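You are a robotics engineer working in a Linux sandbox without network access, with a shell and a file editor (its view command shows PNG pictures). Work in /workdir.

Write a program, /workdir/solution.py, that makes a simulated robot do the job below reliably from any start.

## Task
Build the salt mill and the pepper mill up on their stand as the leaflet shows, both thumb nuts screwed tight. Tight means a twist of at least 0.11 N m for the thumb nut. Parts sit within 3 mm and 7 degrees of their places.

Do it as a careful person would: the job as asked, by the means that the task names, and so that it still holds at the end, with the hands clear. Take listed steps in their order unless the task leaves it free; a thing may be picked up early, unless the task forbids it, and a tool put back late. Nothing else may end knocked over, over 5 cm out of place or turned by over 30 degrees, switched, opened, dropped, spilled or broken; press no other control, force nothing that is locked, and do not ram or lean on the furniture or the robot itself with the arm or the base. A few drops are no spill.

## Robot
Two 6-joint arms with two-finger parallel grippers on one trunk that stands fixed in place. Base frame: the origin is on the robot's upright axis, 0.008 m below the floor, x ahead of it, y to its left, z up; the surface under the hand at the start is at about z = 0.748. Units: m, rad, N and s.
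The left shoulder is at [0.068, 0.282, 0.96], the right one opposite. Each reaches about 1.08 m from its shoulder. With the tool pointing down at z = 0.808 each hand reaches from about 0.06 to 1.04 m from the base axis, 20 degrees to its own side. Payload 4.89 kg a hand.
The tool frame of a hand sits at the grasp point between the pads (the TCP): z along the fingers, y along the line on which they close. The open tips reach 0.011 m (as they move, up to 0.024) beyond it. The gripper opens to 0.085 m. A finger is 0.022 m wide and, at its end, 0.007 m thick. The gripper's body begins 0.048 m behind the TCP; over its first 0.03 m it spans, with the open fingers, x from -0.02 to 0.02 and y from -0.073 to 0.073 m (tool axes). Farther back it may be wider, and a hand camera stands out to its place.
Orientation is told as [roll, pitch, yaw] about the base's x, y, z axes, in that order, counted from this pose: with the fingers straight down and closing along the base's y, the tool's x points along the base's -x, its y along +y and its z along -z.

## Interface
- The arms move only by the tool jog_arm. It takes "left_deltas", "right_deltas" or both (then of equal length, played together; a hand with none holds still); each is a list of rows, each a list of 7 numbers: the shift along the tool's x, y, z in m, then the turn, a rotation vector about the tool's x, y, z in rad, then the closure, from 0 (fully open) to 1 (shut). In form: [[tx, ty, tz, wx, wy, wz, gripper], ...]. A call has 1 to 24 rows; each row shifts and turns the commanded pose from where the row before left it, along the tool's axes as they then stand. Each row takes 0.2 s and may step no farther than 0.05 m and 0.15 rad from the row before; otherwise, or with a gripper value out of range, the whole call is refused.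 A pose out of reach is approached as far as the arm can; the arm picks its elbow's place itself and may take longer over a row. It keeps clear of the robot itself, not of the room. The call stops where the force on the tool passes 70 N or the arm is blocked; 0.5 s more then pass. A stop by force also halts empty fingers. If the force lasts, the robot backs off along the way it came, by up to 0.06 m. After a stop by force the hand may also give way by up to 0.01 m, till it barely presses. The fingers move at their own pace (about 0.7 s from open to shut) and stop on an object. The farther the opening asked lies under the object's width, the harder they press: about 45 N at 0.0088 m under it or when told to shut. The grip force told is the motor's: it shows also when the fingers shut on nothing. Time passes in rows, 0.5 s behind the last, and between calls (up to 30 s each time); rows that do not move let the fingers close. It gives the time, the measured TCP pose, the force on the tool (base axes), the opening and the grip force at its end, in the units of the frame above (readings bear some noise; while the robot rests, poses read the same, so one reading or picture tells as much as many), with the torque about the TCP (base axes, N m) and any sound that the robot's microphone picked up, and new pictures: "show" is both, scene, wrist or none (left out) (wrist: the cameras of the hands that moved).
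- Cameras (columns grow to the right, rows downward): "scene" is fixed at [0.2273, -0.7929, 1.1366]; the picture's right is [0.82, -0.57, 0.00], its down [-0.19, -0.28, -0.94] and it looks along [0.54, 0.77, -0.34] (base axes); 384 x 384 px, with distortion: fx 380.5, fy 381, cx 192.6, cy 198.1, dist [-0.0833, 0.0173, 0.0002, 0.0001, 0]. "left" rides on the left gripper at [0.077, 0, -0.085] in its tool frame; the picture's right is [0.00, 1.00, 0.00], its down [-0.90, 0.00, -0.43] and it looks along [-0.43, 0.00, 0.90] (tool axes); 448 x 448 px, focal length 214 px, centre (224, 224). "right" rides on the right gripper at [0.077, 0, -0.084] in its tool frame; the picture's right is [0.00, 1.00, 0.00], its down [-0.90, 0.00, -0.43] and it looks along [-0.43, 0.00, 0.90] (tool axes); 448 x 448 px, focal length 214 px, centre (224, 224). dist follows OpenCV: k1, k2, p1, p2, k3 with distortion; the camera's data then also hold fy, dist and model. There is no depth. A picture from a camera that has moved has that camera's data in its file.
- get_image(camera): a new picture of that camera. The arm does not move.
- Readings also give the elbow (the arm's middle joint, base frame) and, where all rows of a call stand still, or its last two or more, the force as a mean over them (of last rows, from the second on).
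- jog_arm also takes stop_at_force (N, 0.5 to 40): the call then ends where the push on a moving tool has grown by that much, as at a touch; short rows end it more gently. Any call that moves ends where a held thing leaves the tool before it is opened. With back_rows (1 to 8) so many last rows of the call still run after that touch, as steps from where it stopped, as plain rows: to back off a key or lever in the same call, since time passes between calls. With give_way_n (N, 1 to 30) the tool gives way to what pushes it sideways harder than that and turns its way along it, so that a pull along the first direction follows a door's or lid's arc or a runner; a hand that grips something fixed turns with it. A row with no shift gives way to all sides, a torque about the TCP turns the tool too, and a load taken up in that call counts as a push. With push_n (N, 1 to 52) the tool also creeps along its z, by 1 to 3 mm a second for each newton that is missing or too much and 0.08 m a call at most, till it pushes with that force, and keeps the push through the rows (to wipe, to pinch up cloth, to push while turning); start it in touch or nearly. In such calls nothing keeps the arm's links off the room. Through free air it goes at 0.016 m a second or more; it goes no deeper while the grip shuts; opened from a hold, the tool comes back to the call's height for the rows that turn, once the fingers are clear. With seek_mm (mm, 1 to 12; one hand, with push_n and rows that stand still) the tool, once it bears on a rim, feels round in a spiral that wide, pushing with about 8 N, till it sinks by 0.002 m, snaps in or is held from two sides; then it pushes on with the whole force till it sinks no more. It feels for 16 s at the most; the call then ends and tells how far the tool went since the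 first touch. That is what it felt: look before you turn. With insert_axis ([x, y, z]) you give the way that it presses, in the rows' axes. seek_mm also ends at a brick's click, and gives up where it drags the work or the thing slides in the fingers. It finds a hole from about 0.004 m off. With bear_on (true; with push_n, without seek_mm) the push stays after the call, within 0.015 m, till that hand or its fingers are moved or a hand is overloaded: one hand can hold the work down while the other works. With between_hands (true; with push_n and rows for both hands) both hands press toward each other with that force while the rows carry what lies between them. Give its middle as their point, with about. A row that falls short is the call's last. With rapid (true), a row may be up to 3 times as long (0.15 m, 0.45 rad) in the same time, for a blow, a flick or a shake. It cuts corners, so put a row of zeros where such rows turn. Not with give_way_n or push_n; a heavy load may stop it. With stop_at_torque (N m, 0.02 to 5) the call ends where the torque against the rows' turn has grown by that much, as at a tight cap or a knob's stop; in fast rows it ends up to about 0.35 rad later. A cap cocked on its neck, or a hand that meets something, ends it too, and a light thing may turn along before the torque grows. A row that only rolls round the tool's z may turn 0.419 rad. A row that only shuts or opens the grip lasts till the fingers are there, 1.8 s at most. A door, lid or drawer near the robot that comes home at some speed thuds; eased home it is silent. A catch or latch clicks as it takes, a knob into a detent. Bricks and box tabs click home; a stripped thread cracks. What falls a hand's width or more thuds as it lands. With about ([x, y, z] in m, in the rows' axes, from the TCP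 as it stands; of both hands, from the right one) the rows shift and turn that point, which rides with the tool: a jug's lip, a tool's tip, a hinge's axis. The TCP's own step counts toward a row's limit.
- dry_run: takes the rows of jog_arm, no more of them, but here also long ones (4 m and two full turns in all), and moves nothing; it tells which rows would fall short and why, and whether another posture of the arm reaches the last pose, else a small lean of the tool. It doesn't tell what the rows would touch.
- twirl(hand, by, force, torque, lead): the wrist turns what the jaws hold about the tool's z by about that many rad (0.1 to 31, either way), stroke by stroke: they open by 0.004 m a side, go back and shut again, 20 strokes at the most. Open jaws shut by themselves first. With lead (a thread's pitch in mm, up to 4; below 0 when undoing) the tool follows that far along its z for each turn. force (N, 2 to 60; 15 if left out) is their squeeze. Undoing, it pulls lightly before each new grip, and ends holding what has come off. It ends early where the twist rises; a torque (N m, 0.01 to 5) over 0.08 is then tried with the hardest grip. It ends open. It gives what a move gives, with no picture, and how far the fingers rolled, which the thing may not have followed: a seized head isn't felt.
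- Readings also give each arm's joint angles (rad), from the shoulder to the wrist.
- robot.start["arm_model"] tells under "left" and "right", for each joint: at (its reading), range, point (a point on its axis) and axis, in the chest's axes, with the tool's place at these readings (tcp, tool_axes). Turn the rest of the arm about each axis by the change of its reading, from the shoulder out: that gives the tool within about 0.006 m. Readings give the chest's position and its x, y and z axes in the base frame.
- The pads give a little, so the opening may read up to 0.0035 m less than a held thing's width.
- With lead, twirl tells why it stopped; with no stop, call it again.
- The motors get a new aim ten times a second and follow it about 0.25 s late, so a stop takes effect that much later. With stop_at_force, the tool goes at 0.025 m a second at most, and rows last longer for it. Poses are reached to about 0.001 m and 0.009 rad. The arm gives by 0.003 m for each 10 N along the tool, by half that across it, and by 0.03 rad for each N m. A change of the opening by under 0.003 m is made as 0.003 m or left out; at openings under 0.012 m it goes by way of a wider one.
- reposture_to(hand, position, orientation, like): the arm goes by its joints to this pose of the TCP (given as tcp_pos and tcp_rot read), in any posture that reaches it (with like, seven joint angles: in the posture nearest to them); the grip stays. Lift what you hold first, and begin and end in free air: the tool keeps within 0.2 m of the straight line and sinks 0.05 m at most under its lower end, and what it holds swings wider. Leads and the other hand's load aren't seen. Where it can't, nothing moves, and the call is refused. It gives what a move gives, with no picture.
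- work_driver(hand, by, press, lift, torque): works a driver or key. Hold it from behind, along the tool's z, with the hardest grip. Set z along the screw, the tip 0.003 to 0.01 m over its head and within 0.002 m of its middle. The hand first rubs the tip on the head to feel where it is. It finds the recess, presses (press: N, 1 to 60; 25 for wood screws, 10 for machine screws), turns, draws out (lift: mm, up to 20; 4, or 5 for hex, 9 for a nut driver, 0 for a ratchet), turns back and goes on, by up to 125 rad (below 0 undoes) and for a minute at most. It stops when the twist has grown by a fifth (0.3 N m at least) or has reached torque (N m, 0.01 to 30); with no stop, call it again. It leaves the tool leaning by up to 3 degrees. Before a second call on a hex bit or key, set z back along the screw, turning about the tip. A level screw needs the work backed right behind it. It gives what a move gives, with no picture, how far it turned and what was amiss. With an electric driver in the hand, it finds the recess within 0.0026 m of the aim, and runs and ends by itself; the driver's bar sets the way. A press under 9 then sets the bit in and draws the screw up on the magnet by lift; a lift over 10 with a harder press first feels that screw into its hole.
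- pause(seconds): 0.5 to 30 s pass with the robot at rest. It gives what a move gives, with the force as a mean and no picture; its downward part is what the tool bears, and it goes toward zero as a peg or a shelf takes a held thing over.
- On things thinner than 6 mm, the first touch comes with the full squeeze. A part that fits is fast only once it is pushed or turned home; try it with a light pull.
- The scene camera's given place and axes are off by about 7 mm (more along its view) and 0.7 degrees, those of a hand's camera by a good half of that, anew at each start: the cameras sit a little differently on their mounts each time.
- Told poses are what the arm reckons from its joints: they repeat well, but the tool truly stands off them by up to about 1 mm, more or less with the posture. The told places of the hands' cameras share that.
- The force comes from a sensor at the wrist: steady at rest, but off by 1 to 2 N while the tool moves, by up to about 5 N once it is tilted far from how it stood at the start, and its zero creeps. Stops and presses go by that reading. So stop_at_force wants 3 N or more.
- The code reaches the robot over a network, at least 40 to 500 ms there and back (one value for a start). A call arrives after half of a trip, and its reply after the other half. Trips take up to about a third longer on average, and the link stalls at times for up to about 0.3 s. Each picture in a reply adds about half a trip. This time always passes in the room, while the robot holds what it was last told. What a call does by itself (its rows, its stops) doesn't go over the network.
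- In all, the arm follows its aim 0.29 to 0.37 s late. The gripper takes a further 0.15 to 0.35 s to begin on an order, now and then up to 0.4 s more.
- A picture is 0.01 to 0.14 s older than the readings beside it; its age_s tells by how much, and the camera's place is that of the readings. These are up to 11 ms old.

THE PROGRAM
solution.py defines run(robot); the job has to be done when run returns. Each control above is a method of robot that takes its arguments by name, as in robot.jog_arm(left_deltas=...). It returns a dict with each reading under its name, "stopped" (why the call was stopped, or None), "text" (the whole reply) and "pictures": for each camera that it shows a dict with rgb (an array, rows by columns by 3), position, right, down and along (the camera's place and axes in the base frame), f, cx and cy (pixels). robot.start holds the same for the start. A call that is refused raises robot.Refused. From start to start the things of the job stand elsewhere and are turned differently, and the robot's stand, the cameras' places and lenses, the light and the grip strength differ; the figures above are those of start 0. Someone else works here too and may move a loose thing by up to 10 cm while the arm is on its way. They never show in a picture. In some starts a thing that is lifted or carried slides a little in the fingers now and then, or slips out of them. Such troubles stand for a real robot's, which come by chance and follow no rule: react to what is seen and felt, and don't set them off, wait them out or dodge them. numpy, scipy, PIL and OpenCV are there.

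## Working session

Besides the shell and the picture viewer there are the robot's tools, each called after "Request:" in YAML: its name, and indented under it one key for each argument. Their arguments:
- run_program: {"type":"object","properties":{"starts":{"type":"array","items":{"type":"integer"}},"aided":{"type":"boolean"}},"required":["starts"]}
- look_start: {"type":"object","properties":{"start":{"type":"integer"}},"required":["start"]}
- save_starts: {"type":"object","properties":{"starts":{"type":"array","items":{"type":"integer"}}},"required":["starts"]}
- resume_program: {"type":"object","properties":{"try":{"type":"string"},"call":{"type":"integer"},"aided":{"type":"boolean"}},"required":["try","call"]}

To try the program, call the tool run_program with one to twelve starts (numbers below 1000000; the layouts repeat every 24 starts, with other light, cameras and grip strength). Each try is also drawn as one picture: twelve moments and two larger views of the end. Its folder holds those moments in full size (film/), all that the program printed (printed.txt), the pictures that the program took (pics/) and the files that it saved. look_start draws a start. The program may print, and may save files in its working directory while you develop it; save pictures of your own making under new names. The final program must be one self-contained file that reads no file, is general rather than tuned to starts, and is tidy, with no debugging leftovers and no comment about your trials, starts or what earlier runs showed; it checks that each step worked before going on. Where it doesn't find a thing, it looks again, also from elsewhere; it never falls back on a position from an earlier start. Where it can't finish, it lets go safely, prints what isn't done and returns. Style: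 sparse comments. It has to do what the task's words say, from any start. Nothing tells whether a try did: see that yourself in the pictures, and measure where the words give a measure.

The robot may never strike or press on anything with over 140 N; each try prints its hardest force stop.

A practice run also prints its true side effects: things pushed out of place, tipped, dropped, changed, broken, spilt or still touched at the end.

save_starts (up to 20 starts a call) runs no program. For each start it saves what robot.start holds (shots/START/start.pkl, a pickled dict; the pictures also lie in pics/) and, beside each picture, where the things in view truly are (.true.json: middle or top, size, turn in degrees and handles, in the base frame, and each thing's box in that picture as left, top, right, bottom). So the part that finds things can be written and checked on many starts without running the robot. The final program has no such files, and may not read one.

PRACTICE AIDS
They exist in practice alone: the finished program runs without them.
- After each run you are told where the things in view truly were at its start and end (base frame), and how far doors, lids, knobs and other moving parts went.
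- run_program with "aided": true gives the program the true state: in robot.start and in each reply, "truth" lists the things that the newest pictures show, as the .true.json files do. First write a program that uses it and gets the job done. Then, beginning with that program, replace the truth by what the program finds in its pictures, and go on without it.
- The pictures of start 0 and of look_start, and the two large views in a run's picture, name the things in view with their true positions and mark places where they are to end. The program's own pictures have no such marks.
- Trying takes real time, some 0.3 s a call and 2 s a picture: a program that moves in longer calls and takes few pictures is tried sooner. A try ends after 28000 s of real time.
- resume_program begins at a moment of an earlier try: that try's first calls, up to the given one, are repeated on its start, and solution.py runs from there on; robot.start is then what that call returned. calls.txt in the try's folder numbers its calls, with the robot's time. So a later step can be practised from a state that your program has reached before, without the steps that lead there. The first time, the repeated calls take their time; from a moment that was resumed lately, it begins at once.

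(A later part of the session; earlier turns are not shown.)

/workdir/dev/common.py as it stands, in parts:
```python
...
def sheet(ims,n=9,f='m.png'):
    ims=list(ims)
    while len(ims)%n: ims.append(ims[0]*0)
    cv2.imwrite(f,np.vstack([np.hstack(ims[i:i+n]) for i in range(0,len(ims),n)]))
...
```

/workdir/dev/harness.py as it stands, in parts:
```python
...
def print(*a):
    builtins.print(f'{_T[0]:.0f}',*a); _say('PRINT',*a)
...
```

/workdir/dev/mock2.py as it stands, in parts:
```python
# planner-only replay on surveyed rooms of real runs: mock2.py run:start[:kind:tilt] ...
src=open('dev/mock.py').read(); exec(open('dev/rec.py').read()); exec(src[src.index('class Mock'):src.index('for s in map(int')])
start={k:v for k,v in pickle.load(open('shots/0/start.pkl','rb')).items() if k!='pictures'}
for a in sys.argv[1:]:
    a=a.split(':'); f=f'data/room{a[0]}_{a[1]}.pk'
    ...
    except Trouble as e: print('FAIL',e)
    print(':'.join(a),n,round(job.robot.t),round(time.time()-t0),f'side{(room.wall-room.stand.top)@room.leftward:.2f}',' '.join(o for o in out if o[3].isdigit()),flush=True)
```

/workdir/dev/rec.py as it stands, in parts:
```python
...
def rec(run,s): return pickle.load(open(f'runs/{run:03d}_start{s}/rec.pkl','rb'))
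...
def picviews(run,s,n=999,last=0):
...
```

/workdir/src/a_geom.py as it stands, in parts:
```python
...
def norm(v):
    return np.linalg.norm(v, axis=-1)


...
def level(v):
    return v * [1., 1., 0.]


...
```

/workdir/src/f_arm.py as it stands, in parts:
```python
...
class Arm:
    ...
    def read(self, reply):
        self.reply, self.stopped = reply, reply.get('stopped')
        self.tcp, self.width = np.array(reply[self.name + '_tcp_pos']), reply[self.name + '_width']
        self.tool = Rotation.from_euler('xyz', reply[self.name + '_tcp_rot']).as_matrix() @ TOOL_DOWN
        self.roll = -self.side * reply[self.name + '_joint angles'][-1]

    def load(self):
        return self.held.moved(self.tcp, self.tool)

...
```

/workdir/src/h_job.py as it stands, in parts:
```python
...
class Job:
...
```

Request:
run_program:
  starts: [140,143,144,145,146,147,148,149,150,151,152,153]

```text
start 140: the program ran to its end; ended at 1346 s after 509 calls; force stops 0; side effects: none; picture: runs/030_start140/film.png
truly, at the start (base frame, m): slate mill stand middle [0.636, -0.057, 0.761], turned -80.0 degrees; white burr shaft middle [0.699, 0.199, 0.833], turned -90.0 degrees; white burr ring middle [0.658, -0.286, 0.77], turned -92.0 degrees; coil spring middle [0.76, -0.079, 0.759], turned -109.0 degrees; red bush middle [0.507, -0.029, 0.753], turned 71.0 degrees; pale mill body middle [0.544, 0.185, 0.806], turned 70.0 degrees; black shaft guide middle [0.478, 0.311, 0.762], turned 142.0 degrees; pale mill head middle [0.484, -0.386, 0.766], turned -57.0 degrees; grey burr shaft middle [0.76, -0.293, 0.833], turned -86.0 degrees; grey burr ring middle [0.628, 0.229, 0.77], turned 97.0 degrees; coil spring middle [0.712, -0.233, 0.771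], turned -164.0 degrees; red bush middle [0.627, -0.227, 0.766], turned -25.0 degrees; dark mill body middle [0.593, -0.367, 0.806], turned 178.0 degrees; black shaft guide middle [0.479, -0.301, 0.755], turned 167.0 degrees; dark mill head middle [0.46, 0.235, 0.771], turned 143.0 degrees; thumb nut middle [0.774, 0.328, 0.757], turned -162.0 degrees
truly, at the end (base frame, m): slate mill stand middle [0.636, -0.057, 0.761], turned -80.0 degrees; white burr ring middle [0.627, -0.003, 0.778], turned -58.0 degrees; pale mill body middle [0.628, -0.003, 0.817], turned 58.0 degrees; pale mill head middle [0.627, -0.003, 0.882], turned -1.0 degrees; dark mill body middle [0.645, -0.111, 0.817], turned -149.0 degrees; dark mill head middle [0.645, -0.112, 0.882], turned 128.0 degrees; thumb nut middle [0.645, -0.111, 0.91], turned 40.0 degrees; thumb nut middle [0.627, -0.003, 0.91], turned -52.0 degrees; left mill board middle [0.615, 0.209, 0.758], turned -90.0 degrees
382 salt bush: the bush slipped out of the fingers
1346 Both mills are built and their nuts are tight.

start 143: the program ran to its end; ended at 1100 s after 459 calls; force stops 0; side effects: none; picture: runs/030_start143/film.png
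truly, at the start (base frame, m): slate mill stand middle [0.793, 0.057, 0.744], turned 98.0 degrees; white burr shaft middle [0.764, 0.316, 0.81], turned -70.0 degrees; white burr ring middle [0.842, -0.189, 0.752], turned -73.0 degrees; coil spring middle [0.736, 0.233, 0.753], turned -47.0 degrees; red bush middle [0.674, 0.053, 0.736], turned -62.0 degrees; pale mill body middle [0.776, 0.383, 0.785], turned -126.0 degrees; black shaft guide middle [0.654, 0.192, 0.75], turned -68.0 degrees; pale mill head middle [0.876, -0.29, 0.759], turned 73.0 degrees; grey burr shaft middle [0.921, -0.167, 0.81], turned -73.0 degrees; grey burr ring middle [0.693, 0.341, 0.752], turned -106.0 degrees; coil spring middle [0.662, 0.013, 0.741], turned 164.0 degrees; red bush middle [0.728, -0.08, 0.736], turned -56.0 degrees; dark mill body middle [1.028, -0.302, 0.754], turned -127.0 degrees; black shaft guide middle [0.758, -0.215, 0.75], turned 136.0 degrees; dark mill head middle [0.563, 0.386, 0.755], turned 154.0 degrees; thumb nut middle [0.864, 0.385, 0.74], turned 178.0 degrees
truly, at the end (base frame, m): slate mill stand middle [0.793, 0.057, 0.744], turned 98.0 degrees; pale mill body middle [0.801, 0.007, 0.795], turned -134.0 degrees; pale mill head middle [0.801, 0.007, 0.855], turned 88.0 degrees; dark mill body middle [0.786, 0.107, 0.795], turned 31.0 degrees; dark mill head middle [0.786, 0.107, 0.855], turned 160.0 degrees; thumb nut middle [0.787, 0.106, 0.88], turned -21.0 degrees; thumb nut middle [0.8, 0.007, 0.88], turned -144.0 degrees
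1100 Both mills are built and their nuts are tight.

start 144: the program ran to its end; ended at 1186 s after 467 calls; force stops 0; side effects: none; picture: runs/030_start144/film.png
truly, at the start (base frame, m): slate mill stand middle [0.753, -0.1, 0.762], turned -88.0 degrees; white burr shaft middle [0.789, 0.154, 0.831], turned -78.0 degrees; white burr ring middle [0.785, -0.321, 0.77], turned 92.0 degrees; coil spring middle [0.749, 0.266, 0.771], turned 138.0 degrees; red bush middle [0.499, -0.071, 0.753], turned 81.0 degrees; pale mill body middle [0.87, -0.059, 0.792], turned -5.0 degrees; black shaft guide middle [0.556, 0.181, 0.755], turned -23.0 degrees; pale mill head middle [0.678, -0.426, 0.775], turned -158.0 degrees; grey burr shaft middle [0.886, -0.329, 0.831], turned -87.0 degrees; grey burr ring middle [0.705, 0.134, 0.77], turned -78.0 degrees; coil spring middle [0.633, -0.061, 0.759], turned 87.0 degrees; red bush middle [0.476, -0.355, 0.753], turned -67.0 degrees; dark mill body middle [0.882, -0.134, 0.792], turned 178.0 degrees; black shaft guide middle [0.726, -0.359, 0.768], turned 116.0 degrees; dark mill head middle [0.705, 0.055, 0.778], turned -133.0 degrees; thumb nut middle [0.864, 0.303, 0.757], turned -147.0 degrees
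truly, at the end (base frame, m): slate mill stand middle [0.753, -0.1, 0.762], turned -88.0 degrees; pale mill body middle [0.751, -0.048, 0.816], turned 10.0 degrees; pale mill head middle [0.752, -0.047, 0.878], turned -135.0 degrees; dark mill body middle [0.754, -0.152, 0.816], turned 179.0 degrees; dark mill head middle [0.754, -0.152, 0.878], turned -149.0 degrees; thumb nut middle [0.754, -0.152, 0.905], turned 9.0 degrees; thumb nut middle [0.751, -0.047, 0.905], turned 83.0 degrees
1186 Both mills are built and their nuts are tight.

start 145: the program ran to its end; ended at 1548 s after 797 calls; force stops 0; side effects: mill salt head on the floor; picture: runs/030_start145/film.png
truly, at the start (base frame, m): slate mill stand middle [0.608, 0.017, 0.755], turned -92.0 degrees; white burr shaft middle [0.752, 0.271, 0.823], turned -92.0 degrees; white burr ring middle [0.621, -0.229, 0.764], turned -93.0 degrees; coil spring middle [0.53, 0.358, 0.753], turned 76.0 degrees; red bush middle [0.621, 0.195, 0.759], turned 23.0 degrees; pale mill body middle [0.503, 0.279, 0.786], turned -4.0 degrees; black shaft guide middle [0.838, 0.291, 0.749], turned 110.0 degrees; pale mill head middle [0.49, -0.182, 0.766], turned 64.0 degrees; grey burr shaft middle [0.705, -0.235, 0.823], turned -93.0 degrees; grey burr ring middle [0.679, 0.264, 0.764], turned 147.0 degrees; coil spring middle [0.691, -0.103, 0.747], turned -6.0 degrees; red bush middle [0.734, -0.117, 0.747], turned 81.0 degrees; dark mill body middle [0.697, -0.356, 0.797], turned 162.0 degrees; black shaft guide middle [0.555, -0.233, 0.761], turned 79.0 degrees; dark mill head middle [0.718, 0.186, 0.771], turned 57.0 degrees; thumb nut middle [0.783, 0.199, 0.763], turned 64.0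 degrees
truly, at the end (base frame, m): slate mill stand middle [0.608, 0.017, 0.755], turned -92.0 degrees; white burr shaft middle [0.61, 0.069, 0.83], turned -92.0 degrees; pale mill body middle [0.61, 0.07, 0.808], turned -19.0 degrees; black shaft guide middle [0.606, -0.034, 0.854], turned 81.0 degrees; grey burr shaft middle [0.605, -0.034, 0.83], turned -92.0 degrees; dark mill body middle [0.605, -0.034, 0.808], turned -167.0 degrees; black shaft guide middle [0.61, 0.069, 0.854], turned 110.0 degrees; dark mill head middle [0.718, 0.186, 0.771], turned 57.0 degrees; thumb nut middle [0.783, 0.199, 0.763], turned 64.0 degrees; thumb nut middle [0.567, -0.158, 0.763], turned 24.0 degrees; right mill board middle [0.625, -0.241, 0.752], turned -93.0 degrees
244 salt shaft: the shaft did not go on
471 salt spring: the fingers closed to 0 mm, which is not the width of the spring
951 salt head: the head slipped out of the fingers
1126 salt head: the fallen head was not found
1263 salt head: a head was not found
1405 salt head: a head was not found
1540 salt head: a head was not found
1540 Trouble: the head of the salt mill could not be fitted
1548 Not done: salt head, pepper head, salt nut, pepper nut

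start 146: the program ran to its end; ended at 1403 s after 577 calls; force stops 0; side effects: none; picture: runs/030_start146/film.png
truly, at the start (base frame, m): slate mill stand middle [0.745, -0.127, 0.757], turned -102.0 degrees; white burr shaft middle [0.932, 0.111, 0.824], turned -105.0 degrees; white burr ring middle [0.708, -0.373, 0.765], turned -69.0 degrees; coil spring middle [0.678, -0.05, 0.754], turned -22.0 degrees; red bush middle [0.674, 0.162, 0.749], turned -157.0 degrees; pale mill body middle [0.938, 0.168, 0.798], turned -84.0 degrees; black shaft guide middle [0.769, 0.303, 0.751], turned 111.0 degrees; pale mill head middle [0.731, -0.523, 0.767], turned -72.0 degrees; grey burr shaft middle [0.777, -0.388, 0.824], turned -105.0 degrees; grey burr ring middle [0.791, 0.107, 0.765], turned 80.0 degrees; coil spring middle [0.852, -0.246, 0.754], turned -140.0 degrees; red bush middle [0.622, -0.438, 0.761], turned -87.0 degrees; dark mill body middle [0.657, -0.251, 0.798], turned 98.0 degrees; black shaft guide middle [0.803, -0.504, 0.753], turned -34.0 degrees; dark mill head middle [0.88, -0.093, 0.761], turned 113.0 degrees; thumb nut middle [0.948, 0.056, 0.764], turned -117.0 degrees
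truly, at the end (base frame, m): slate mill stand middle [0.745, -0.127, 0.757], turned -102.0 degrees; pale mill body middle [0.756, -0.077, 0.809], turned -100.0 degrees; pale mill head middle [0.757, -0.077, 0.87], turned -29.0 degrees; dark mill body middle [0.735, -0.178, 0.809], turned 84.0 degrees; dark mill head middle [0.735, -0.177, 0.87], turned 115.0 degrees; thumb nut middle [0.735, -0.177, 0.896], turned -122.0 degrees; thumb nut middle [0.756, -0.077, 0.896], turned 86.0 degrees
461 pepper spring: the spring did not go on
1403 Both mills are built and their nuts are tight.

start 147: the program ran to its end; ended at 1561 s after 698 calls; force stops 0; side effects: none; picture: runs/030_start147/film.png
truly, at the start (base frame, m): slate mill stand middle [0.759, -0.02, 0.753], turned -82.0 degrees; white burr shaft middle [0.776, 0.27, 0.822], turned -79.0 degrees; white burr ring middle [0.764, -0.244, 0.761], turned 69.0 degrees; coil spring middle [0.606, 0.22, 0.762], turned -125.0 degrees; red bush middle [0.848, 0.105, 0.745], turned -162.0 degrees; pale mill body middle [0.897, 0.311, 0.764], turned 108.0 degrees; black shaft guide middle [0.688, 0.407, 0.747], turned -117.0 degrees; pale mill head middle [0.688, -0.367, 0.763], turned 86.0 degrees; grey burr shaft middle [0.886, -0.233, 0.822], turned -76.0 degrees; grey burr ring middle [0.674, 0.276, 0.761], turned -4.0 degrees; coil spring middle [0.91, -0.101, 0.75], turned 53.0 degrees; red bush middle [0.877, 0.038, 0.745], turned 155.0 degrees; dark mill body middle [0.97, -0.286, 0.784], turned -87.0 degrees; black shaft guide middle [0.887, -0.378, 0.753], turned 97.0 degrees; dark mill head middle [0.617, 0.007, 0.757], turned 171.0 degrees; thumb nut middle [0.551,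 0.26, 0.75], turned -80.0 degrees
truly, at the end (base frame, m): slate mill stand middle [0.759, -0.02, 0.753], turned -82.0 degrees; pale mill body middle [0.751, 0.033, 0.807], turned 165.0 degrees; pale mill head middle [0.751, 0.033, 0.87], turned 110.0 degrees; grey burr ring middle [0.767, -0.071, 0.768], turned -31.0 degrees; dark mill body middle [0.766, -0.072, 0.807], turned -71.0 degrees; dark mill head middle [0.767, -0.072, 0.87], turned 158.0 degrees; thumb nut middle [0.767, -0.072, 0.897], turned -65.0 degrees; thumb nut middle [0.751, 0.032, 0.897], turned -163.0 degrees
153 salt shaft: the shaft slipped out of the fingers
190 salt shaft: the shaft slipped out of the fingers
666 salt body: the body slipped out of the fingers
860 salt body: the body slipped out of the fingers
1560 Both mills are built and their nuts are tight.

start 148: the program ran to its end; ended at 1230 s after 452 calls; force stops 0; side effects: none; picture: runs/030_start148/film.png
truly, at the start (base frame, m): slate mill stand middle [0.703, -0.114, 0.76], turned 178.0 degrees; white burr shaft middle [0.819, 0.161, 0.826], turned -114.0 degrees; white burr ring middle [0.653, -0.301, 0.768], turned -101.0 degrees; coil spring middle [0.675, 0.148, 0.769], turned 131.0 degrees; red bush middle [0.717, 0.013, 0.752], turned 78.0 degrees; pale mill body middle [0.887, 0.228, 0.801], turned 172.0 degrees; black shaft guide middle [0.71, 0.358, 0.757], turned 71.0 degrees; pale mill head middle [0.794, -0.26, 0.773], turned 49.0 degrees; grey burr shaft middle [0.734, -0.319, 0.826], turned -101.0 degrees; grey burr ring middle [0.734, 0.214, 0.768], turned 158.0 degrees; coil spring middle [0.627, -0.222, 0.769], turned 148.0 degrees; red bush middle [0.439,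 -0.285, 0.752], turned 95.0 degrees; dark mill body middle [0.549, -0.356, 0.801], turned 152.0 degrees; black shaft guide middle [0.478, -0.356, 0.754], turned 11.0 degrees; dark mill head middle [0.822, 0.309, 0.771], turned -96.0 degrees; thumb nut middle [0.539, 0.014, 0.756], turned 91.0 degrees
truly, at the end (base frame, m): slate mill stand middle [0.703, -0.114, 0.76], turned 178.0 degrees; pale mill body middle [0.753, -0.116, 0.812], turned 172.0 degrees; pale mill head middle [0.754, -0.117, 0.872], turned 88.0 degrees; dark mill body middle [0.653, -0.112, 0.812], turned -177.0 degrees; dark mill head middle [0.653, -0.112, 0.872], turned -132.0 degrees; thumb nut middle [0.754, -0.116, 0.898], turned 15.0 degrees; thumb nut middle [0.653, -0.112, 0.898], turned 141.0 degrees; right mill board middle [0.656, -0.314, 0.757], turned -101.0 degrees
1230 Both mills are built and their nuts are tight.

start 149: the program ran to its end; ended at 1440 s after 523 calls; force stops 0; side effects: none; picture: runs/030_start149/film.png
truly, at the start (base frame, m): slate mill stand middle [0.693, -0.02, 0.759], turned -101.0 degrees; white burr shaft middle [0.758, 0.198, 0.825], turned -95.0 degrees; white burr ring middle [0.586, -0.25, 0.767], turned -167.0 degrees; coil spring middle [0.559, -0.009, 0.757], turned 5.0 degrees; red bush middle [0.475, -0.048, 0.751], turned -116.0 degrees; pale mill body middle [0.637, 0.141, 0.8], turned -106.0 degrees; black shaft guide middle [0.842, 0.256, 0.753], turned 11.0 degrees; pale mill head middle [0.774, -0.432, 0.763], turned 92.0 degrees; grey burr shaft middle [0.714, -0.268, 0.825], turned -96.0 degrees; grey burr ring middle [0.677, 0.203, 0.767], turned -95.0 degrees; coil spring middle [0.687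, -0.432, 0.757], turned 122.0 degrees; red bush middle [0.461, -0.327, 0.751], turned 100.0 degrees; dark mill body middle [0.588, -0.343, 0.8], turned 6.0 degrees; black shaft guide middle [0.722, -0.159, 0.76], turned -19.0 degrees; dark mill head middle [0.561, 0.272, 0.771], turned 161.0 degrees; thumb nut middle [0.78, 0.348, 0.755], turned -108.0 degrees
truly, at the end (base frame, m): slate mill stand middle [0.693, -0.02, 0.759], turned -101.0 degrees; white burr ring middle [0.703, 0.028, 0.774], turned -149.0 degrees; pale mill body middle [0.703, 0.028, 0.81], turned -134.0 degrees; pale mill head middle [0.703, 0.028, 0.87], turned 109.0 degrees; grey burr ring middle [0.683, -0.07, 0.774], turned -161.0 degrees; dark mill body middle [0.684, -0.07, 0.81], turned 22.0 degrees; dark mill head middle [0.684, -0.07, 0.87], turned 137.0 degrees; thumb nut middle [0.683, -0.069, 0.895], turned -28.0 degrees; thumb nut middle [0.703, 0.029, 0.895], turned -3.0 degrees; right mill board middle [0.636, -0.27, 0.756], turned -96.0 degrees
292 pepper ring: the hand met something on its way down
412 pepper ring: the ring slipped out of the fingers
1440 Both mills are built and their nuts are tight.

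start 150: the program ran to its end; ended at 1210 s after 487 calls; force stops 0; side effects: none; picture: runs/030_start150/film.png
truly, at the start (base frame, m): slate mill stand middle [0.657, -0.017, 0.761], turned -87.0 degrees; white burr shaft middle [0.732, 0.226, 0.835], turned -87.0 degrees; white burr ring middle [0.647, -0.271, 0.77], turned -164.0 degrees; coil spring middle [0.569, 0.064, 0.758], turned 54.0 degrees; red bush middle [0.504, 0.027, 0.752], turned 33.0 degrees; pale mill body middle [0.468, 0.239, 0.794], turned 64.0 degrees; black shaft guide middle [0.8, 0.245, 0.754], turned 136.0 degrees; pale mill head middle [0.826, -0.337, 0.772], turned 20.0 degrees; grey burr shaft middle [0.755, -0.252, 0.835], turned -87.0 degrees; grey burr ring middle [0.693, 0.283, 0.77], turned 178.0 degrees; coil spring middle [0.711, -0.151, 0.771], turned 90.0 degrees; red bush middle [0.482, -0.286, 0.752], turned -47.0 degrees; dark mill body middle [0.553, -0.302, 0.807], turned 85.0 degrees; black shaft guide middle [0.527, -0.226, 0.762], turned -73.0 degrees; dark mill head middle [0.669, 0.399, 0.765], turned -112.0 degrees; thumb nut middle [0.724, 0.121, 0.769], turned -62.0 degrees
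truly, at the end (base frame, m): slate mill stand middle [0.657, -0.017, 0.761], turned -87.0 degrees; pale mill body middle [0.655, 0.039, 0.819], turned 50.0 degrees; pale mill head middle [0.654, 0.039, 0.886], turned 47.0 degrees; dark mill body middle [0.66, -0.074, 0.819], turned 103.0 degrees; dark mill head middle [0.66, -0.074, 0.886], turned -156.0 degrees; thumb nut middle [0.654, 0.039, 0.915], turned -105.0 degrees; thumb nut middle [0.66, -0.073, 0.915], turned -3.0 degrees
1210 Both mills are built and their nuts are tight.

start 151: the program ran to its end; ended at 1312 s after 489 calls; force stops 0; side effects: none; picture: runs/030_start151/film.png
truly, at the start (base frame, m): slate mill stand middle [0.771, -0.005, 0.761], turned -77.0 degrees; white burr shaft middle [0.812, 0.24, 0.833], turned -78.0 degrees; white burr ring middle [0.819, -0.31, 0.77], turned 112.0 degrees; red bush middle [0.637, -0.087, 0.753], turned 123.0 degrees; pale mill body middle [0.653, 0.015, 0.793], turned 148.0 degrees; black shaft guide middle [0.866, 0.317, 0.755], turned 140.0 degrees; pale mill head middle [0.906, -0.39, 0.772], turned -57.0 degrees; grey burr shaft middle [0.889, -0.231, 0.833], turned -63.0 degrees; grey burr ring middle [0.742, 0.281, 0.77], turned 25.0 degrees; coil spring middle [0.839, -0.143, 0.771], turned 67.0 degrees; red bush middle [0.86, 0.013, 0.753], turned -97.0 degrees; dark mill body middle [0.929, -0.31, 0.806], turned -63.0 degrees; black shaft guide middle [0.797, -0.187, 0.768], turned -119.0 degrees; dark mill head middle [0.609, 0.34, 0.775], turned 72.0 degrees; thumb nut middle [0.712, 0.387, 0.757], turned -162.0 degrees; thumb nut middle [0.721, -0.158, 0.757], turned 147.0 degrees
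truly, at the end (base frame, m): slate mill stand middle [0.771, -0.005, 0.761], turned -77.0 degrees; pale mill body middle [0.759, 0.048, 0.817], turned 151.0 degrees; pale mill head middle [0.759, 0.048, 0.881], turned -12.0 degrees; grey burr ring middle [0.784, -0.058, 0.777], turned 9.0 degrees; dark mill body middle [0.783, -0.058, 0.817], turned -49.0 degrees; dark mill head middle [0.784, -0.057, 0.881], turned 91.0 degrees; thumb nut middle [0.784, -0.058, 0.909], turned 114.0 degrees; thumb nut middle [0.759, 0.047, 0.909], turned -35.0 degrees
1312 Both mills are built and their nuts are tight.

start 152: the program ran to its end; ended at 1270 s after 486 calls; force stops 0; side effects: none; picture: runs/030_start152/film.png
truly, at the start (base frame, m): slate mill stand middle [0.688, -0.033, 0.764], turned -87.0 degrees; white burr shaft middle [0.734, 0.211, 0.837], turned -84.0 degrees; white burr ring middle [0.724, -0.288, 0.773], turned -83.0 degrees; coil spring middle [0.769, 0.091, 0.762], turned 149.0 degrees; red bush middle [0.591, 0.15, 0.769], turned -138.0 degrees; pale mill body middle [0.742, 0.43, 0.775], turned -168.0 degrees; black shaft guide middle [0.471, 0.271, 0.758], turned 63.0 degrees; pale mill head middle [0.618, -0.239, 0.781], turned -65.0 degrees; grey burr shaft middle [0.804, -0.278, 0.837], turned -83.0 degrees; grey burr ring middle [0.649, 0.155, 0.773], turned -94.0 degrees; coil spring middle [0.516, -0.042, 0.762], turned -163.0 degrees; red bush middle [0.481, -0.002, 0.756], turned 167.0 degrees; dark mill body middle [0.883, -0.355, 0.797], turned -13.0 degrees; black shaft guide middle [0.619, -0.355, 0.771], turned 156.0 degrees; dark mill head middle [0.564, 0.294, 0.781], turned -17.0 degrees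; thumb nut middle [0.808, 0.129, 0.762], turned -76.0 degrees
truly, at the end (base frame, m): slate mill stand middle [0.688, -0.033, 0.764], turned -87.0 degrees; pale mill body middle [0.685, 0.023, 0.821], turned 121.0 degrees; pale mill head middle [0.685, 0.022, 0.887], turned -45.0 degrees; grey burr ring middle [0.691, -0.089, 0.781], turned -58.0 degrees; dark mill body middle [0.691, -0.088, 0.821], turned 4.0 degrees; dark mill head middle [0.691, -0.088, 0.887], turned -44.0 degrees; thumb nut middle [0.691, -0.089, 0.915], turned -3.0 degrees; thumb nut middle [0.685, 0.022, 0.915], turned -87.0 degrees
330 pepper spring: the spring is not where it was seen
1270 Both mills are built and their nuts are tight.

start 153: the program ran to its end; ended at 1193 s after 456 calls; force stops 0; side effects: none; picture: runs/030_start153/film.png
truly, at the start (base frame, m): slate mill stand middle [0.767, 0.01, 0.751], turned 167.0 degrees; white burr shaft middle [0.856, 0.265, 0.816], turned -85.0 degrees; white burr ring middle [0.866, -0.191, 0.759], turned -51.0 degrees; coil spring middle [0.725, 0.381, 0.748], turned 124.0 degrees; red bush middle [0.782, 0.444, 0.743], turned -125.0 degrees; pale mill body middle [0.783, 0.36, 0.791], turned 41.0 degrees; black shaft guide middle [0.666, 0.325, 0.756], turned 7.0 degrees; pale mill head middle [0.689, -0.247, 0.754], turned 143.0 degrees; grey burr shaft middle [0.938, -0.182, 0.816], turned -77.0 degrees; grey burr ring middle [0.776, 0.255, 0.759], turned -85.0 degrees; coil spring middle [0.841, -0.276, 0.76], turned -1.0 degrees; red bush middle [0.722, -0.18, 0.743], turned 50.0 degrees; dark mill body middle [1.024, -0.3, 0.78], turned -169.0 degrees; black shaft guide middle [0.9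, -0.322, 0.751], turned -38.0 degrees; dark mill head middle [0.687, 0.14, 0.761], turned 167.0 degrees; thumb nut middle [0.87, 0.354, 0.758], turned -59.0 degrees
truly, at the end (base frame, m): slate mill stand middle [0.767, 0.01, 0.751], turned 167.0 degrees; white burr ring middle [0.815, -0.002, 0.765], turned 114.0 degrees; pale mill body middle [0.815, -0.002, 0.802], turned 131.0 degrees; pale mill head middle [0.814, -0.002, 0.86], turned 158.0 degrees; dark mill body middle [0.719, 0.022, 0.802], turned -139.0 degrees; dark mill head middle [0.718, 0.021, 0.86], turned 150.0 degrees; thumb nut middle [0.718, 0.021, 0.886], turned 59.0 degrees; thumb nut middle [0.815, -0.002, 0.886], turned -169.0 degrees
1193 Both mills are built and their nuts are tight.
```

```bash
cd /workdir; grep -n "GONE\|STOP" runs/030_*/log.txt | cut -c1-190; echo; awk '$1>=915 && $1<=990' runs/030_start145/log.txt | cut -c1-170; echo; awk '$1>=262 && $1<=345' runs/030_start149/log.txt | cut -c1-170; awk '$2>=930 && $2<=965' runs/030_start145/calls.txt | tr '\n' ';'
```

```text
runs/030_start140/log.txt:62:382   STOP 193 stopped in row 5 (right hand): the held thing left the tool; the commanded pose is now the measured one
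runs/030_start145/log.txt:156:951   STOP 491 stopped in row 4 (left hand): the held thing left the tool; the commanded pose is now the measured one
runs/030_start147/log.txt:13:153   STOP 68 stopped in row 6 (left hand): the held thing left the tool; the commanded pose is now the measured one
runs/030_start147/log.txt:21:190   STOP 92 stopped in row 7 (left hand): the held thing left the tool; the commanded pose is now the measured one
runs/030_start147/log.txt:114:666   STOP 369 stopped in row 12 (left hand): the held thing left the tool; the commanded pose is now the measured one
runs/030_start147/log.txt:152:860   STOP 484 stopped in row 13 (right hand): the held thing left the tool; the commanded pose is now the measured one
runs/030_start149/log.txt:38:294   GONE? body[637.  140.6 800. ] tilt0 r0.00 b0.66
runs/030_start149/log.txt:55:412   STOP 189 stopped in row 3 (left hand): the held thing left the tool; the commanded pose is now the measured one
runs/030_start152/log.txt:94:523   GONE? body[528.4 -14.4 798.7] tilt0 r0.00 b0.36

917     touch 8.4 [0.3 0.4 0.4]
917   seated [0.3 0.4 0.4] [-0.3, 0.0, 1.6]
920   after guide[605.8 -33.7 853.2] tilt0 r0.73 b-0.49 
920 FIT head salt call 479
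928   examine 2 head[ 490.6 -181.2  765.5] tilt19 r1.03 b0.70 
931   examine 3 head[ 490.5 -181.1  765.6] tilt19 r1.02 b0.66 
931   pick left lean 0.35 tilt 0.02 merit 1.62 held [-2.1  0.   9.4]
949   gripped w -0.5
949   put_down
951   STOP 491 stopped in row 4 (left hand): the held thing left the tool; the commanded pose is now the measured one
951 PRINT salt head: the head slipped out of the fingers
953 FIT head salt call 493
962   cand head 3 [((528, -138), 0.3), ((597, -142), 0.29), ((510, -228), 0.21), ((518, -265), 0.17)]

262     touch 8.0 [ 0.2 -0.3  0. ]
262   seated [ 0.2 -0.3  0. ] [0.2, -1.7, -0.7]
266   after ring[702.6  28.8 773.8] tilt0 r0.85 b0.57 
266 FIT ring pepper call 117
277   examine 2 ring[676.9 202.6 767.2] tilt0 r0.85 b-0.06 
277   pick left lean 0.62 tilt 0.62 merit 0.32 held [ 6.7  0.  22.1]
292 PRINT pepper ring: the hand met something on its way down
294   GONE? body[637.  140.6 800. ] tilt0 r0.00 b0.66
299   examine 2 body[631.4 142.2 800. ] tilt0 r0.16 b0.09 
306   examine 3 body[619.9 145.8 794. ] tilt110 r0.12 b0.51 
318   cand body 3 [((608, 182), 0.94), ((644, 173), 0.18), ((707, 99), 0.1), ((737, 209), 0.08)]
325   examine 2 body[608.7 183.  800. ] tilt0 r1.02 b0.27 
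335   examine 2 head[561.  272.5 771. ] tilt26 r1.01 b-0.27 
341   examine 3 head[560.9 272.5 771. ] tilt26 r1.01 b-0.16 
484 931.0 s jog_arm;485 931.2 s get_image;486 941.6 s jog_arm;487 941.8 s get_image;488 945.1 s jog_arm;489 947.6 s jog_arm;490 949.2 s jog_arm;491 950.7 s jog_arm;492 952.3 s jog_arm;493 953.4 s jog_arm;494 955.1 s jog_arm;495 955.2 s get_image;496 959.3 s jog_arm;497 959.4 s get_image;498 962.2 s jog_arm;499 962.3 s get_image;
```

```bash
cd /workdir && awk '$1>=515 && $1<=565' runs/030_start152/log.txt | cut -c1-150; cat > dev/p145.py <<'EOF'
exec(open('dev/rec.py').read())
V=picviews(30,145); G=[l.split() for l in open('runs/030_start145/calls.txt') if 'get_image' in l]; print(len(V),len(G))
ims=[]
for v,g in zip(V,G):
    if 480<int(g[0])<512:
        print(g[0],g[1],v.tcp*1e3,v.tool[:,2],v.tool[:,1])
        im=cv2.resize(np.ascontiguousarray(v.rgb[:,:,::-1]),(300,300)); cv2.putText(im,g[0],(3,14),0,.5,(0,255,255)); ims.append(im)
sheet(ims[:8],4)
EOF
export OMP_NUM_THREADS=1; python3 dev/p145.py
```

```text
515     touch 6.1 [-157.   -35.9  -22.1]
518 FIT body salt call 249
523   GONE? body[528.4 -14.4 798.7] tilt0 r0.00 b0.36
523   examine 2 body[528.3 -10.4 796.6] tilt0 r1.08 b0.22 
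527   examine 3 body[528.5 -10.1 796.6] tilt0 r1.02 b0.20 
527   pick left lean 0.4 tilt 0.4 merit 1.16 held [16.  -0.  50.8]
543   gripped w 0.1
546   hold body[686.   23.  999.4] tilt0 r1.02 b0.20  slide0.0 st0.83
562     touch 8.3 [-0.3  1.2  0.4]
562   seated [-0.3  1.2  0.4] [1.8, -0.7, -0.5]
565   after body[685.5  21.7 820.8] tilt0 r1.04 b0.16 
565 FIT body pepper call 277
253 253
481 923.5 [ 489.85 -184.14  849.81] [-0.   -0.39 -0.92] [ 1.   -0.01 -0.  ]
483 928.1 [ 488.57 -179.38  849.52] [-0.34  0.19 -0.92] [-0.5  -0.87  0.  ]
485 931.2 [ 502.89 -173.67  849.39] [-0.49 -0.28 -0.83] [ 0.49 -0.87 -0.  ]
487 941.8 [ 493.73 -180.46  830.23] [-0.02  0.   -1.  ] [-0.01 -1.   -0.  ]
495 955.2 [ 475.26 -135.17  950.44] [ 0. -0. -1.] [ 0.25 -0.97  0.  ]
497 959.4 [447.25 -58.2  927.88] [ 0.24 -0.41 -0.88] [0.87 0.5  0.  ]
499 962.3 [ 427.13 -119.69  944.89] [ 0.24  0.01 -0.97] [-0.    1.    0.01]
501 966.1 [381.13  59.81 946.3 ] [ 0.   -0.01 -1.  ] [ 0.87  0.5  -0.  ]
503 969.4 [446.16 172.19 942.77] [-0.17 -0.17 -0.97] [ 0.71 -0.7  -0.  ]
505 973.4 [341.46 257.43 923.23] [ 0.24 -0.41 -0.88] [0.87 0.5  0.  ]
507 978.3 [711.38  -2.02 949.  ] [ 0.  0. -1.] [ 0.97 -0.26 -0.  ]
510 985.2 [746.72 -43.8  942.6 ] [-0.    0.25 -0.97] [-1.  0.  0.]
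```

View /workdir/m.png

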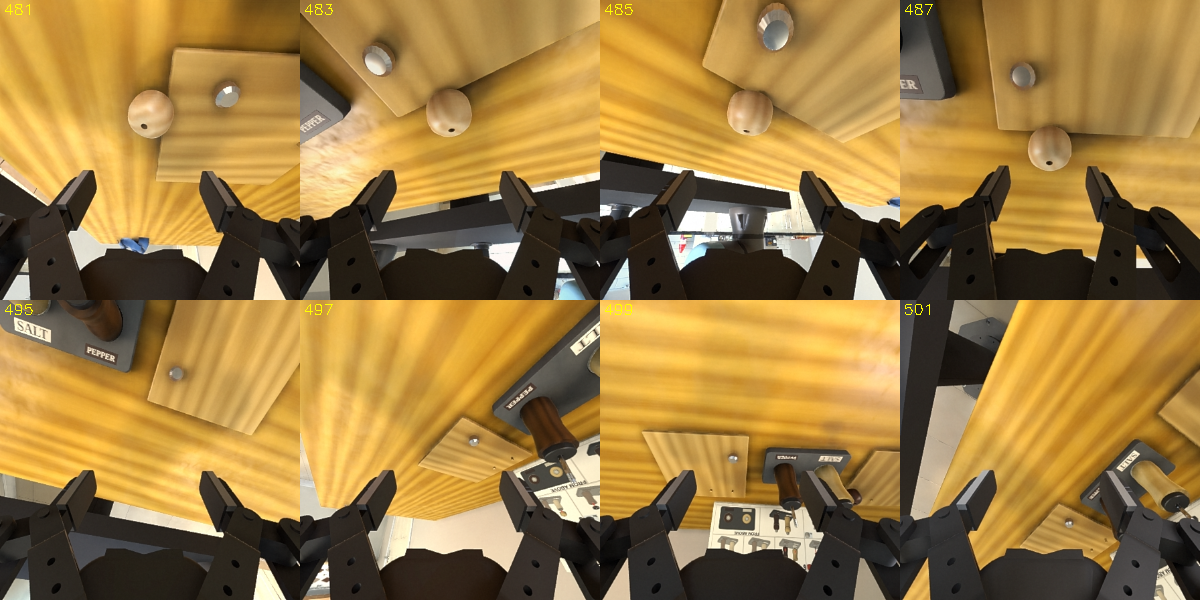

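```bash
cd /workdir && cat > dev/slips.py <<'EOF'
import glob,pickle,re,os,numpy as np
np.set_printoptions(suppress=True,precision=0,linewidth=170)
out=[]
def ex(l):
    m=re.search(r'examine \d (\w+)\[(.*?)\] tilt(\d+) r(-?[\d.]+)',l); return m and (m[1],np.array(m[2].split(),float),int(m[3]),float(m[4]))
n=0
for f in sorted(glob.glob('runs/0[1-3]*/log.txt')):
    d=os.path.dirname(f); L=open(f).read().split('\n')
    if int(d[5:8])<17: continue
    n+=1
    if not any('slipped' in l for l in L) or not os.path.exists(d+'/rec.pkl'): continue
    R=pickle.load(open(d+'/rec.pkl','rb')); F=[i for i,r in enumerate(R) if r[0]=='fit']
    for i,l in enumerate(L):
        if 'PRINT' in l and 'slipped' in l:
            kind=l.split('the ')[1].split()[0]
            before=next((e for e in map(ex,L[i::-1]) if e and e[0]==kind),None)
            j=next((j for j in range(i,len(L)) if ' pick ' in L[j]),None)
            after=j and next((e for e in map(ex,L[j:i:-1]) if e and e[0]==kind),None)
            k=sum(' FIT ' in x for x in L[:i]); c=next((r for r in R[F[k]:] if r[0]=='candidates'),None) if k<len(F) else None
            spot=c[3].mean(0)[:2]*1e3 if c else None
            out.append((kind,d[5:].replace('_start',':'),'PD' if 'put_down' in ''.join(L[i-3:i]) else '  ',before[1][:2],before[2],spot,after and after[1][:2],after and after[2],after and spot is not None and round(np.linalg.norm(after[1][:2]-spot))))
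    del R
for o in sorted(out,key=lambda o:o[:2]): print(*o)
print(n,len(out))
EOF
python3 dev/slips.py
```

```text
body 017:37 PD [ 529. -194.] 90 [ 530. -192.] [ 544. -155.] 0 39
body 018:32 PD [528. -13.] 90 [530. -14.] [502.  16.] 90 42
body 019:53    [ 589. -344.] 0 [ 611. -283.] [ 590. -343.] 0 64
body 021:79    [ 928. -309.] 0 [ 885. -239.] [ 932. -309.] 0 84
body 022:91    [527.  38.] 0 [539.  38.] [542.  27.] 0 12
body 022:92    [476. -16.] 0 [503. -31.] None None None
body 024:111    [524. 428.] 0 [604. 302.] [628. 366.] 90 68
body 024:111 PD [628. 366.] 90 [622. 356.] [628. 365.] 90 11
body 026:109    [614. 607.] 0 [633. 406.] [628. 491.] 0 86
body 027:119    [535. -24.] 0 [591.   4.] [614. -51.] 90 60
body 027:130    [470. 166.] 0 [529. 122.] [392. 143.] 90 139
body 030:147 PD [896. 310.] 90 [734. 115.] [899.  24.] 90 189
body 030:147    [ 537. -141.] 0 None [ 970. -286.] 0 False
bush 018:44    [506. -29.] 0 [506. -29.] [516. -30.] 0 9
bush 019:51    [848. 104.] 0 [826. 101.] [853. 104.] 0 26
bush 019:53    [ 462. -327.] 0 [ 634. -124.] [636. -53.] 90 72
bush 024:117 PD [792. 472.] 90 [594. 159.] None None None
bush 030:140    [ 627. -227.] 0 [ 627. -216.] [ 637. -204.] 0 15
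guide 019:53    [515. -61.] 0 [618. -13.] [552. -43.] 0 72
guide 019:70    [ 556. -355.] 0 [ 635. -221.] [ 591. -297.] 0 89
guide 023:100    [ 478. -356.] 0 [ 602. -247.] [ 475. -330.] 0 152
guide 024:107 PD [682. 330.] 42 [574. 168.] [562. 180.] 180 17
head 018:33    [688. 141.] 21 [688. 141.] [690. 145.] 24 5
head 018:34    [560. 348.] 17 [560. 348.] [562. 348.] 17 2
head 019:51 PD [ 689. -367.] 17 [533. -78.] [ 536. -112.] 0 35
head 021:84    [660. 125.] 0 [660. 125.] [660. 127.] 0 2
head 022:85 PD [793. 141.] 18 [631. -63.] [683. -10.] 0 74
head 023:100 PD [822. 309.] 21 [531. 205.] [566. 231.] 90 44
head 023:92    [ 485. -386.] 0 [ 582. -125.] [ 543. -199.] 19 84
head 024:110    [514.  36.] 0 [524.  28.] [520.  33.] 0 7
head 026:109    [476. 192.] 0 [476. 192.] [501. 202.] 0 27
head 027:127 PD [ 906. -390.] 17 [536.  -3.] [464.  16.] 0 75
head 027:127 PD [609. 341.] 26 [570. 166.] [586. 212.] 19 48
head 030:145 PD [ 490. -181.] 19 [ 479. -135.] None None None
nut 018:32 PD [808. 129.] 90 [528. -14.] [427.  13.] 90 105
nut 018:32 PD [427.  13.] 90 [461.   5.] [420.  37.] 0 52
nut 019:53    [569.  34.] 0 [637.  32.] [449. 114.] 90 206
nut 021:75    [551. 260.] 90 [550. 260.] [546. 246.] 130 14
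nut 021:79    [712. 386.] 0 [756. 111.] [842. 138.] 90 90
nut 023:103 PD [ 721. -158.] 180 [648. -97.] [ 658. -117.] 90 22
nut 024:109    [648. -22.] 0 [646. 163.] [543. 138.] 90 106
nut 024:116    [775. 329.] 0 [766. 300.] [756. 296.] 180 11
nut 024:116    [477. -18.] 0 [ 645. -110.] [402.  72.] 90 303
nut 026:114    [608.  56.] 0 [743. -57.] [612.  30.] 90 157
ring 017:32    [ 724. -288.] 0 [ 724. -287.] [ 725. -287.] 0 1
ring 018:34    [ 617. -276.] 0 [ 619. -262.] [ 619. -276.] 0 14
ring 022:72    [706. 134.] 0 [706. 131.] [704. 135.] 0 4
ring 022:72    [704. 135.] 0 [704. 135.] [702. 135.] 0 2
ring 022:85    [720.  36.] 0 [719.  37.] [720.  36.] 0 2
ring 024:114    [ 726. -280.] 0 [ 727. -279.] [ 726. -279.] 0 1
ring 024:116    [ 658. -286.] 0 [ 657. -286.] [ 659. -286.] 0 1
ring 030:149    [677. 203.] 0 [678. 203.] [675. 204.] 0 3
shaft 019:65    [ 722. -331.] 0 [ 719. -333.] [ 721. -332.] 0 3
shaft 021:79    [ 889. -231.] 0 [ 887. -232.] [ 889. -230.] 0 3
shaft 023:106    [ 707. -288.] 0 [ 702. -290.] [ 706. -288.] 0 5
shaft 024:107    [ 745. -304.] 0 [ 742. -305.] [ 745. -304.] 0 3
shaft 030:147    [776. 270.] 0 [776. 270.] [776. 269.] 0 1
shaft 030:147    [776. 269.] 0 [775. 269.] [776. 270.] 0 1
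spring 021:79    [ 838. -142.] 0 [ 839. -143.] [ 838. -169.] 90 26
spring 022:77    [559.  -9.] 0 [559.  -9.] [568.   8.] 90 20
spring 026:109    [760. 650.] 0 [726. 511.] [724. 594.] 90 83
spring 026:109 PD [724. 594.] 90 [672. 386.] [771. 437.] 90 111
111 62
```

```bash
cd /workdir && export OMP_NUM_THREADS=1; python3 - <<'EOF'
import glob,json,numpy as np,collections
D=collections.defaultdict(list)
for d in glob.glob('shots/*/'):
    T={}
    for f in glob.glob(d+'pics/*.true.json'):
        j=json.load(open(f)); j=j if isinstance(j,list) else j.get('things',j)
        for t in j: T[t['name'],str(t.get('centre') or t.get('top'))]=t
    st=[t for t in T.values() if 'stand' in t['name']]
    if st:
        for t in T.values(): D[t['name']].append(np.linalg.norm((np.array(t.get('centre') or t.get('top'))-st[0]['centre'])[:2]))
print({k:(len(v),round(min(v),2),round(max(v),2)) for k,v in D.items() if not any(w in k for w in('burr','spring','bush','body','guide','head','nut'))})
EOF
cat >> dev/mock2.py <<'EOF'
EOF
python3 - <<'EOF'
s=open('/workdir/dev/mock2.py').read()
s=s.replace("for a in sys.argv[1:]:","""_pd=Job.put_down; _go=Arm.go; _H=[]
def go(a,tcp,tool,height=0.,inward=0.): _H.append(max(height,tcp[2],a.tcp[2])); _go(a,tcp,tool,height,inward)
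def pd(j,a,*x):
    p=a.tcp.copy(); _H.clear(); _pd(j,a,*x); out[-1]+=f'>{norm(level(a.tcp-p))*100:.0f}^{(max(_H)-j.room.table)*100:.0f}'
Job.put_down=pd; Arm.go=go
for a in sys.argv[1:]:""",1).replace("if o[3].isdigit()","if '>' in o")
open('/workdir/dev/mock2.py','w').write(s)
EOF
A="17:27 18:28 18:30 18:31 18:32 18:47 18:34 17:35"; B="18:41 19:51 19:63 21:78 22:92 18:38 19:66 17:37"
(timeout 560 python3 dev/mock2.py $A > /tmp/m1.txt 2>&1 & timeout 560 python3 dev/mock2.py $B > /tmp/m2.txt 2>&1; wait); cat /tmp/m1.txt /tmp/m2.txt | uniq
```

```text
{'slate mill stand': (24, np.float64(0.0), np.float64(0.0))}
17:27 25 822 37 side0.74 bod90L1.7>56^21 bod90L-0.8>6^13 gui31R0>43^7 hea16R0>27^7
18:28 25 751 35 side0.79 gui11L0.2>24^7 hea28R0.2>54^21 hea25L0>32^7
18:30 22 767 31 side0.74 gui42R-0.35>23^6 hea16R0>47^18
18:31 24 809 41 side0.75 hea18R0>54^7 hea27L-0.2>36^7 nut180L-2.55>22^6 nut90L0.7>2^6
18:32 23 704 27 side0.75 bod90L-1.7>50^8 bod90L0.8>6^13
18:47 25 748 29 side0.73 bod90R-2>50^10 bod90R0.8>6^13 hea21L-0.2>43^7
18:34 25 824 41 side0.75 bod90L-1.7>36^11 bod90L0.8>6^13 hea15L0>35^6 nut130L2>29^24 nut90L-1.2>2^6
17:35 26 789 29 side0.74 bod90L1.7>38^14 bod90L-0.8>5^12 bod90R0.95>37^13 gui42L-0.35>26^7
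18:41 23 714 25 side0.73 bod90R-2>36^12 bod90R-0.8>5^12
19:51 25 784 35 side0.74 bod90L1.7>52^17 bod90L-0.8>6^13 gui29R0>48^7 hea16R0>33^7
19:63 23 693 24 side0.69 bod90R1.7>47^11 bod90R-0.8>5^12
21:78 23 763 29 side0.73 gui37R-0.2>22^6 hea18R0.2>46^12
22:92 23 798 38 side0.74 gui42L-0.35>33^10 hea15L0>25^6 nut180R-2.55>53^17 nut90R-1.2>2^6
18:38 22 728 28 side0.76 gui34R-0.2>26^6 hea20R0>47^9
salt spring: a spring was not found
FAIL the spring of the salt mill could not be fitted
19:66 25 220 6 side0.78 
17:37 24 726 37 side0.72 bod90L2>30^9 bod90L-0.8>12^12 hea19L0>43^9
```

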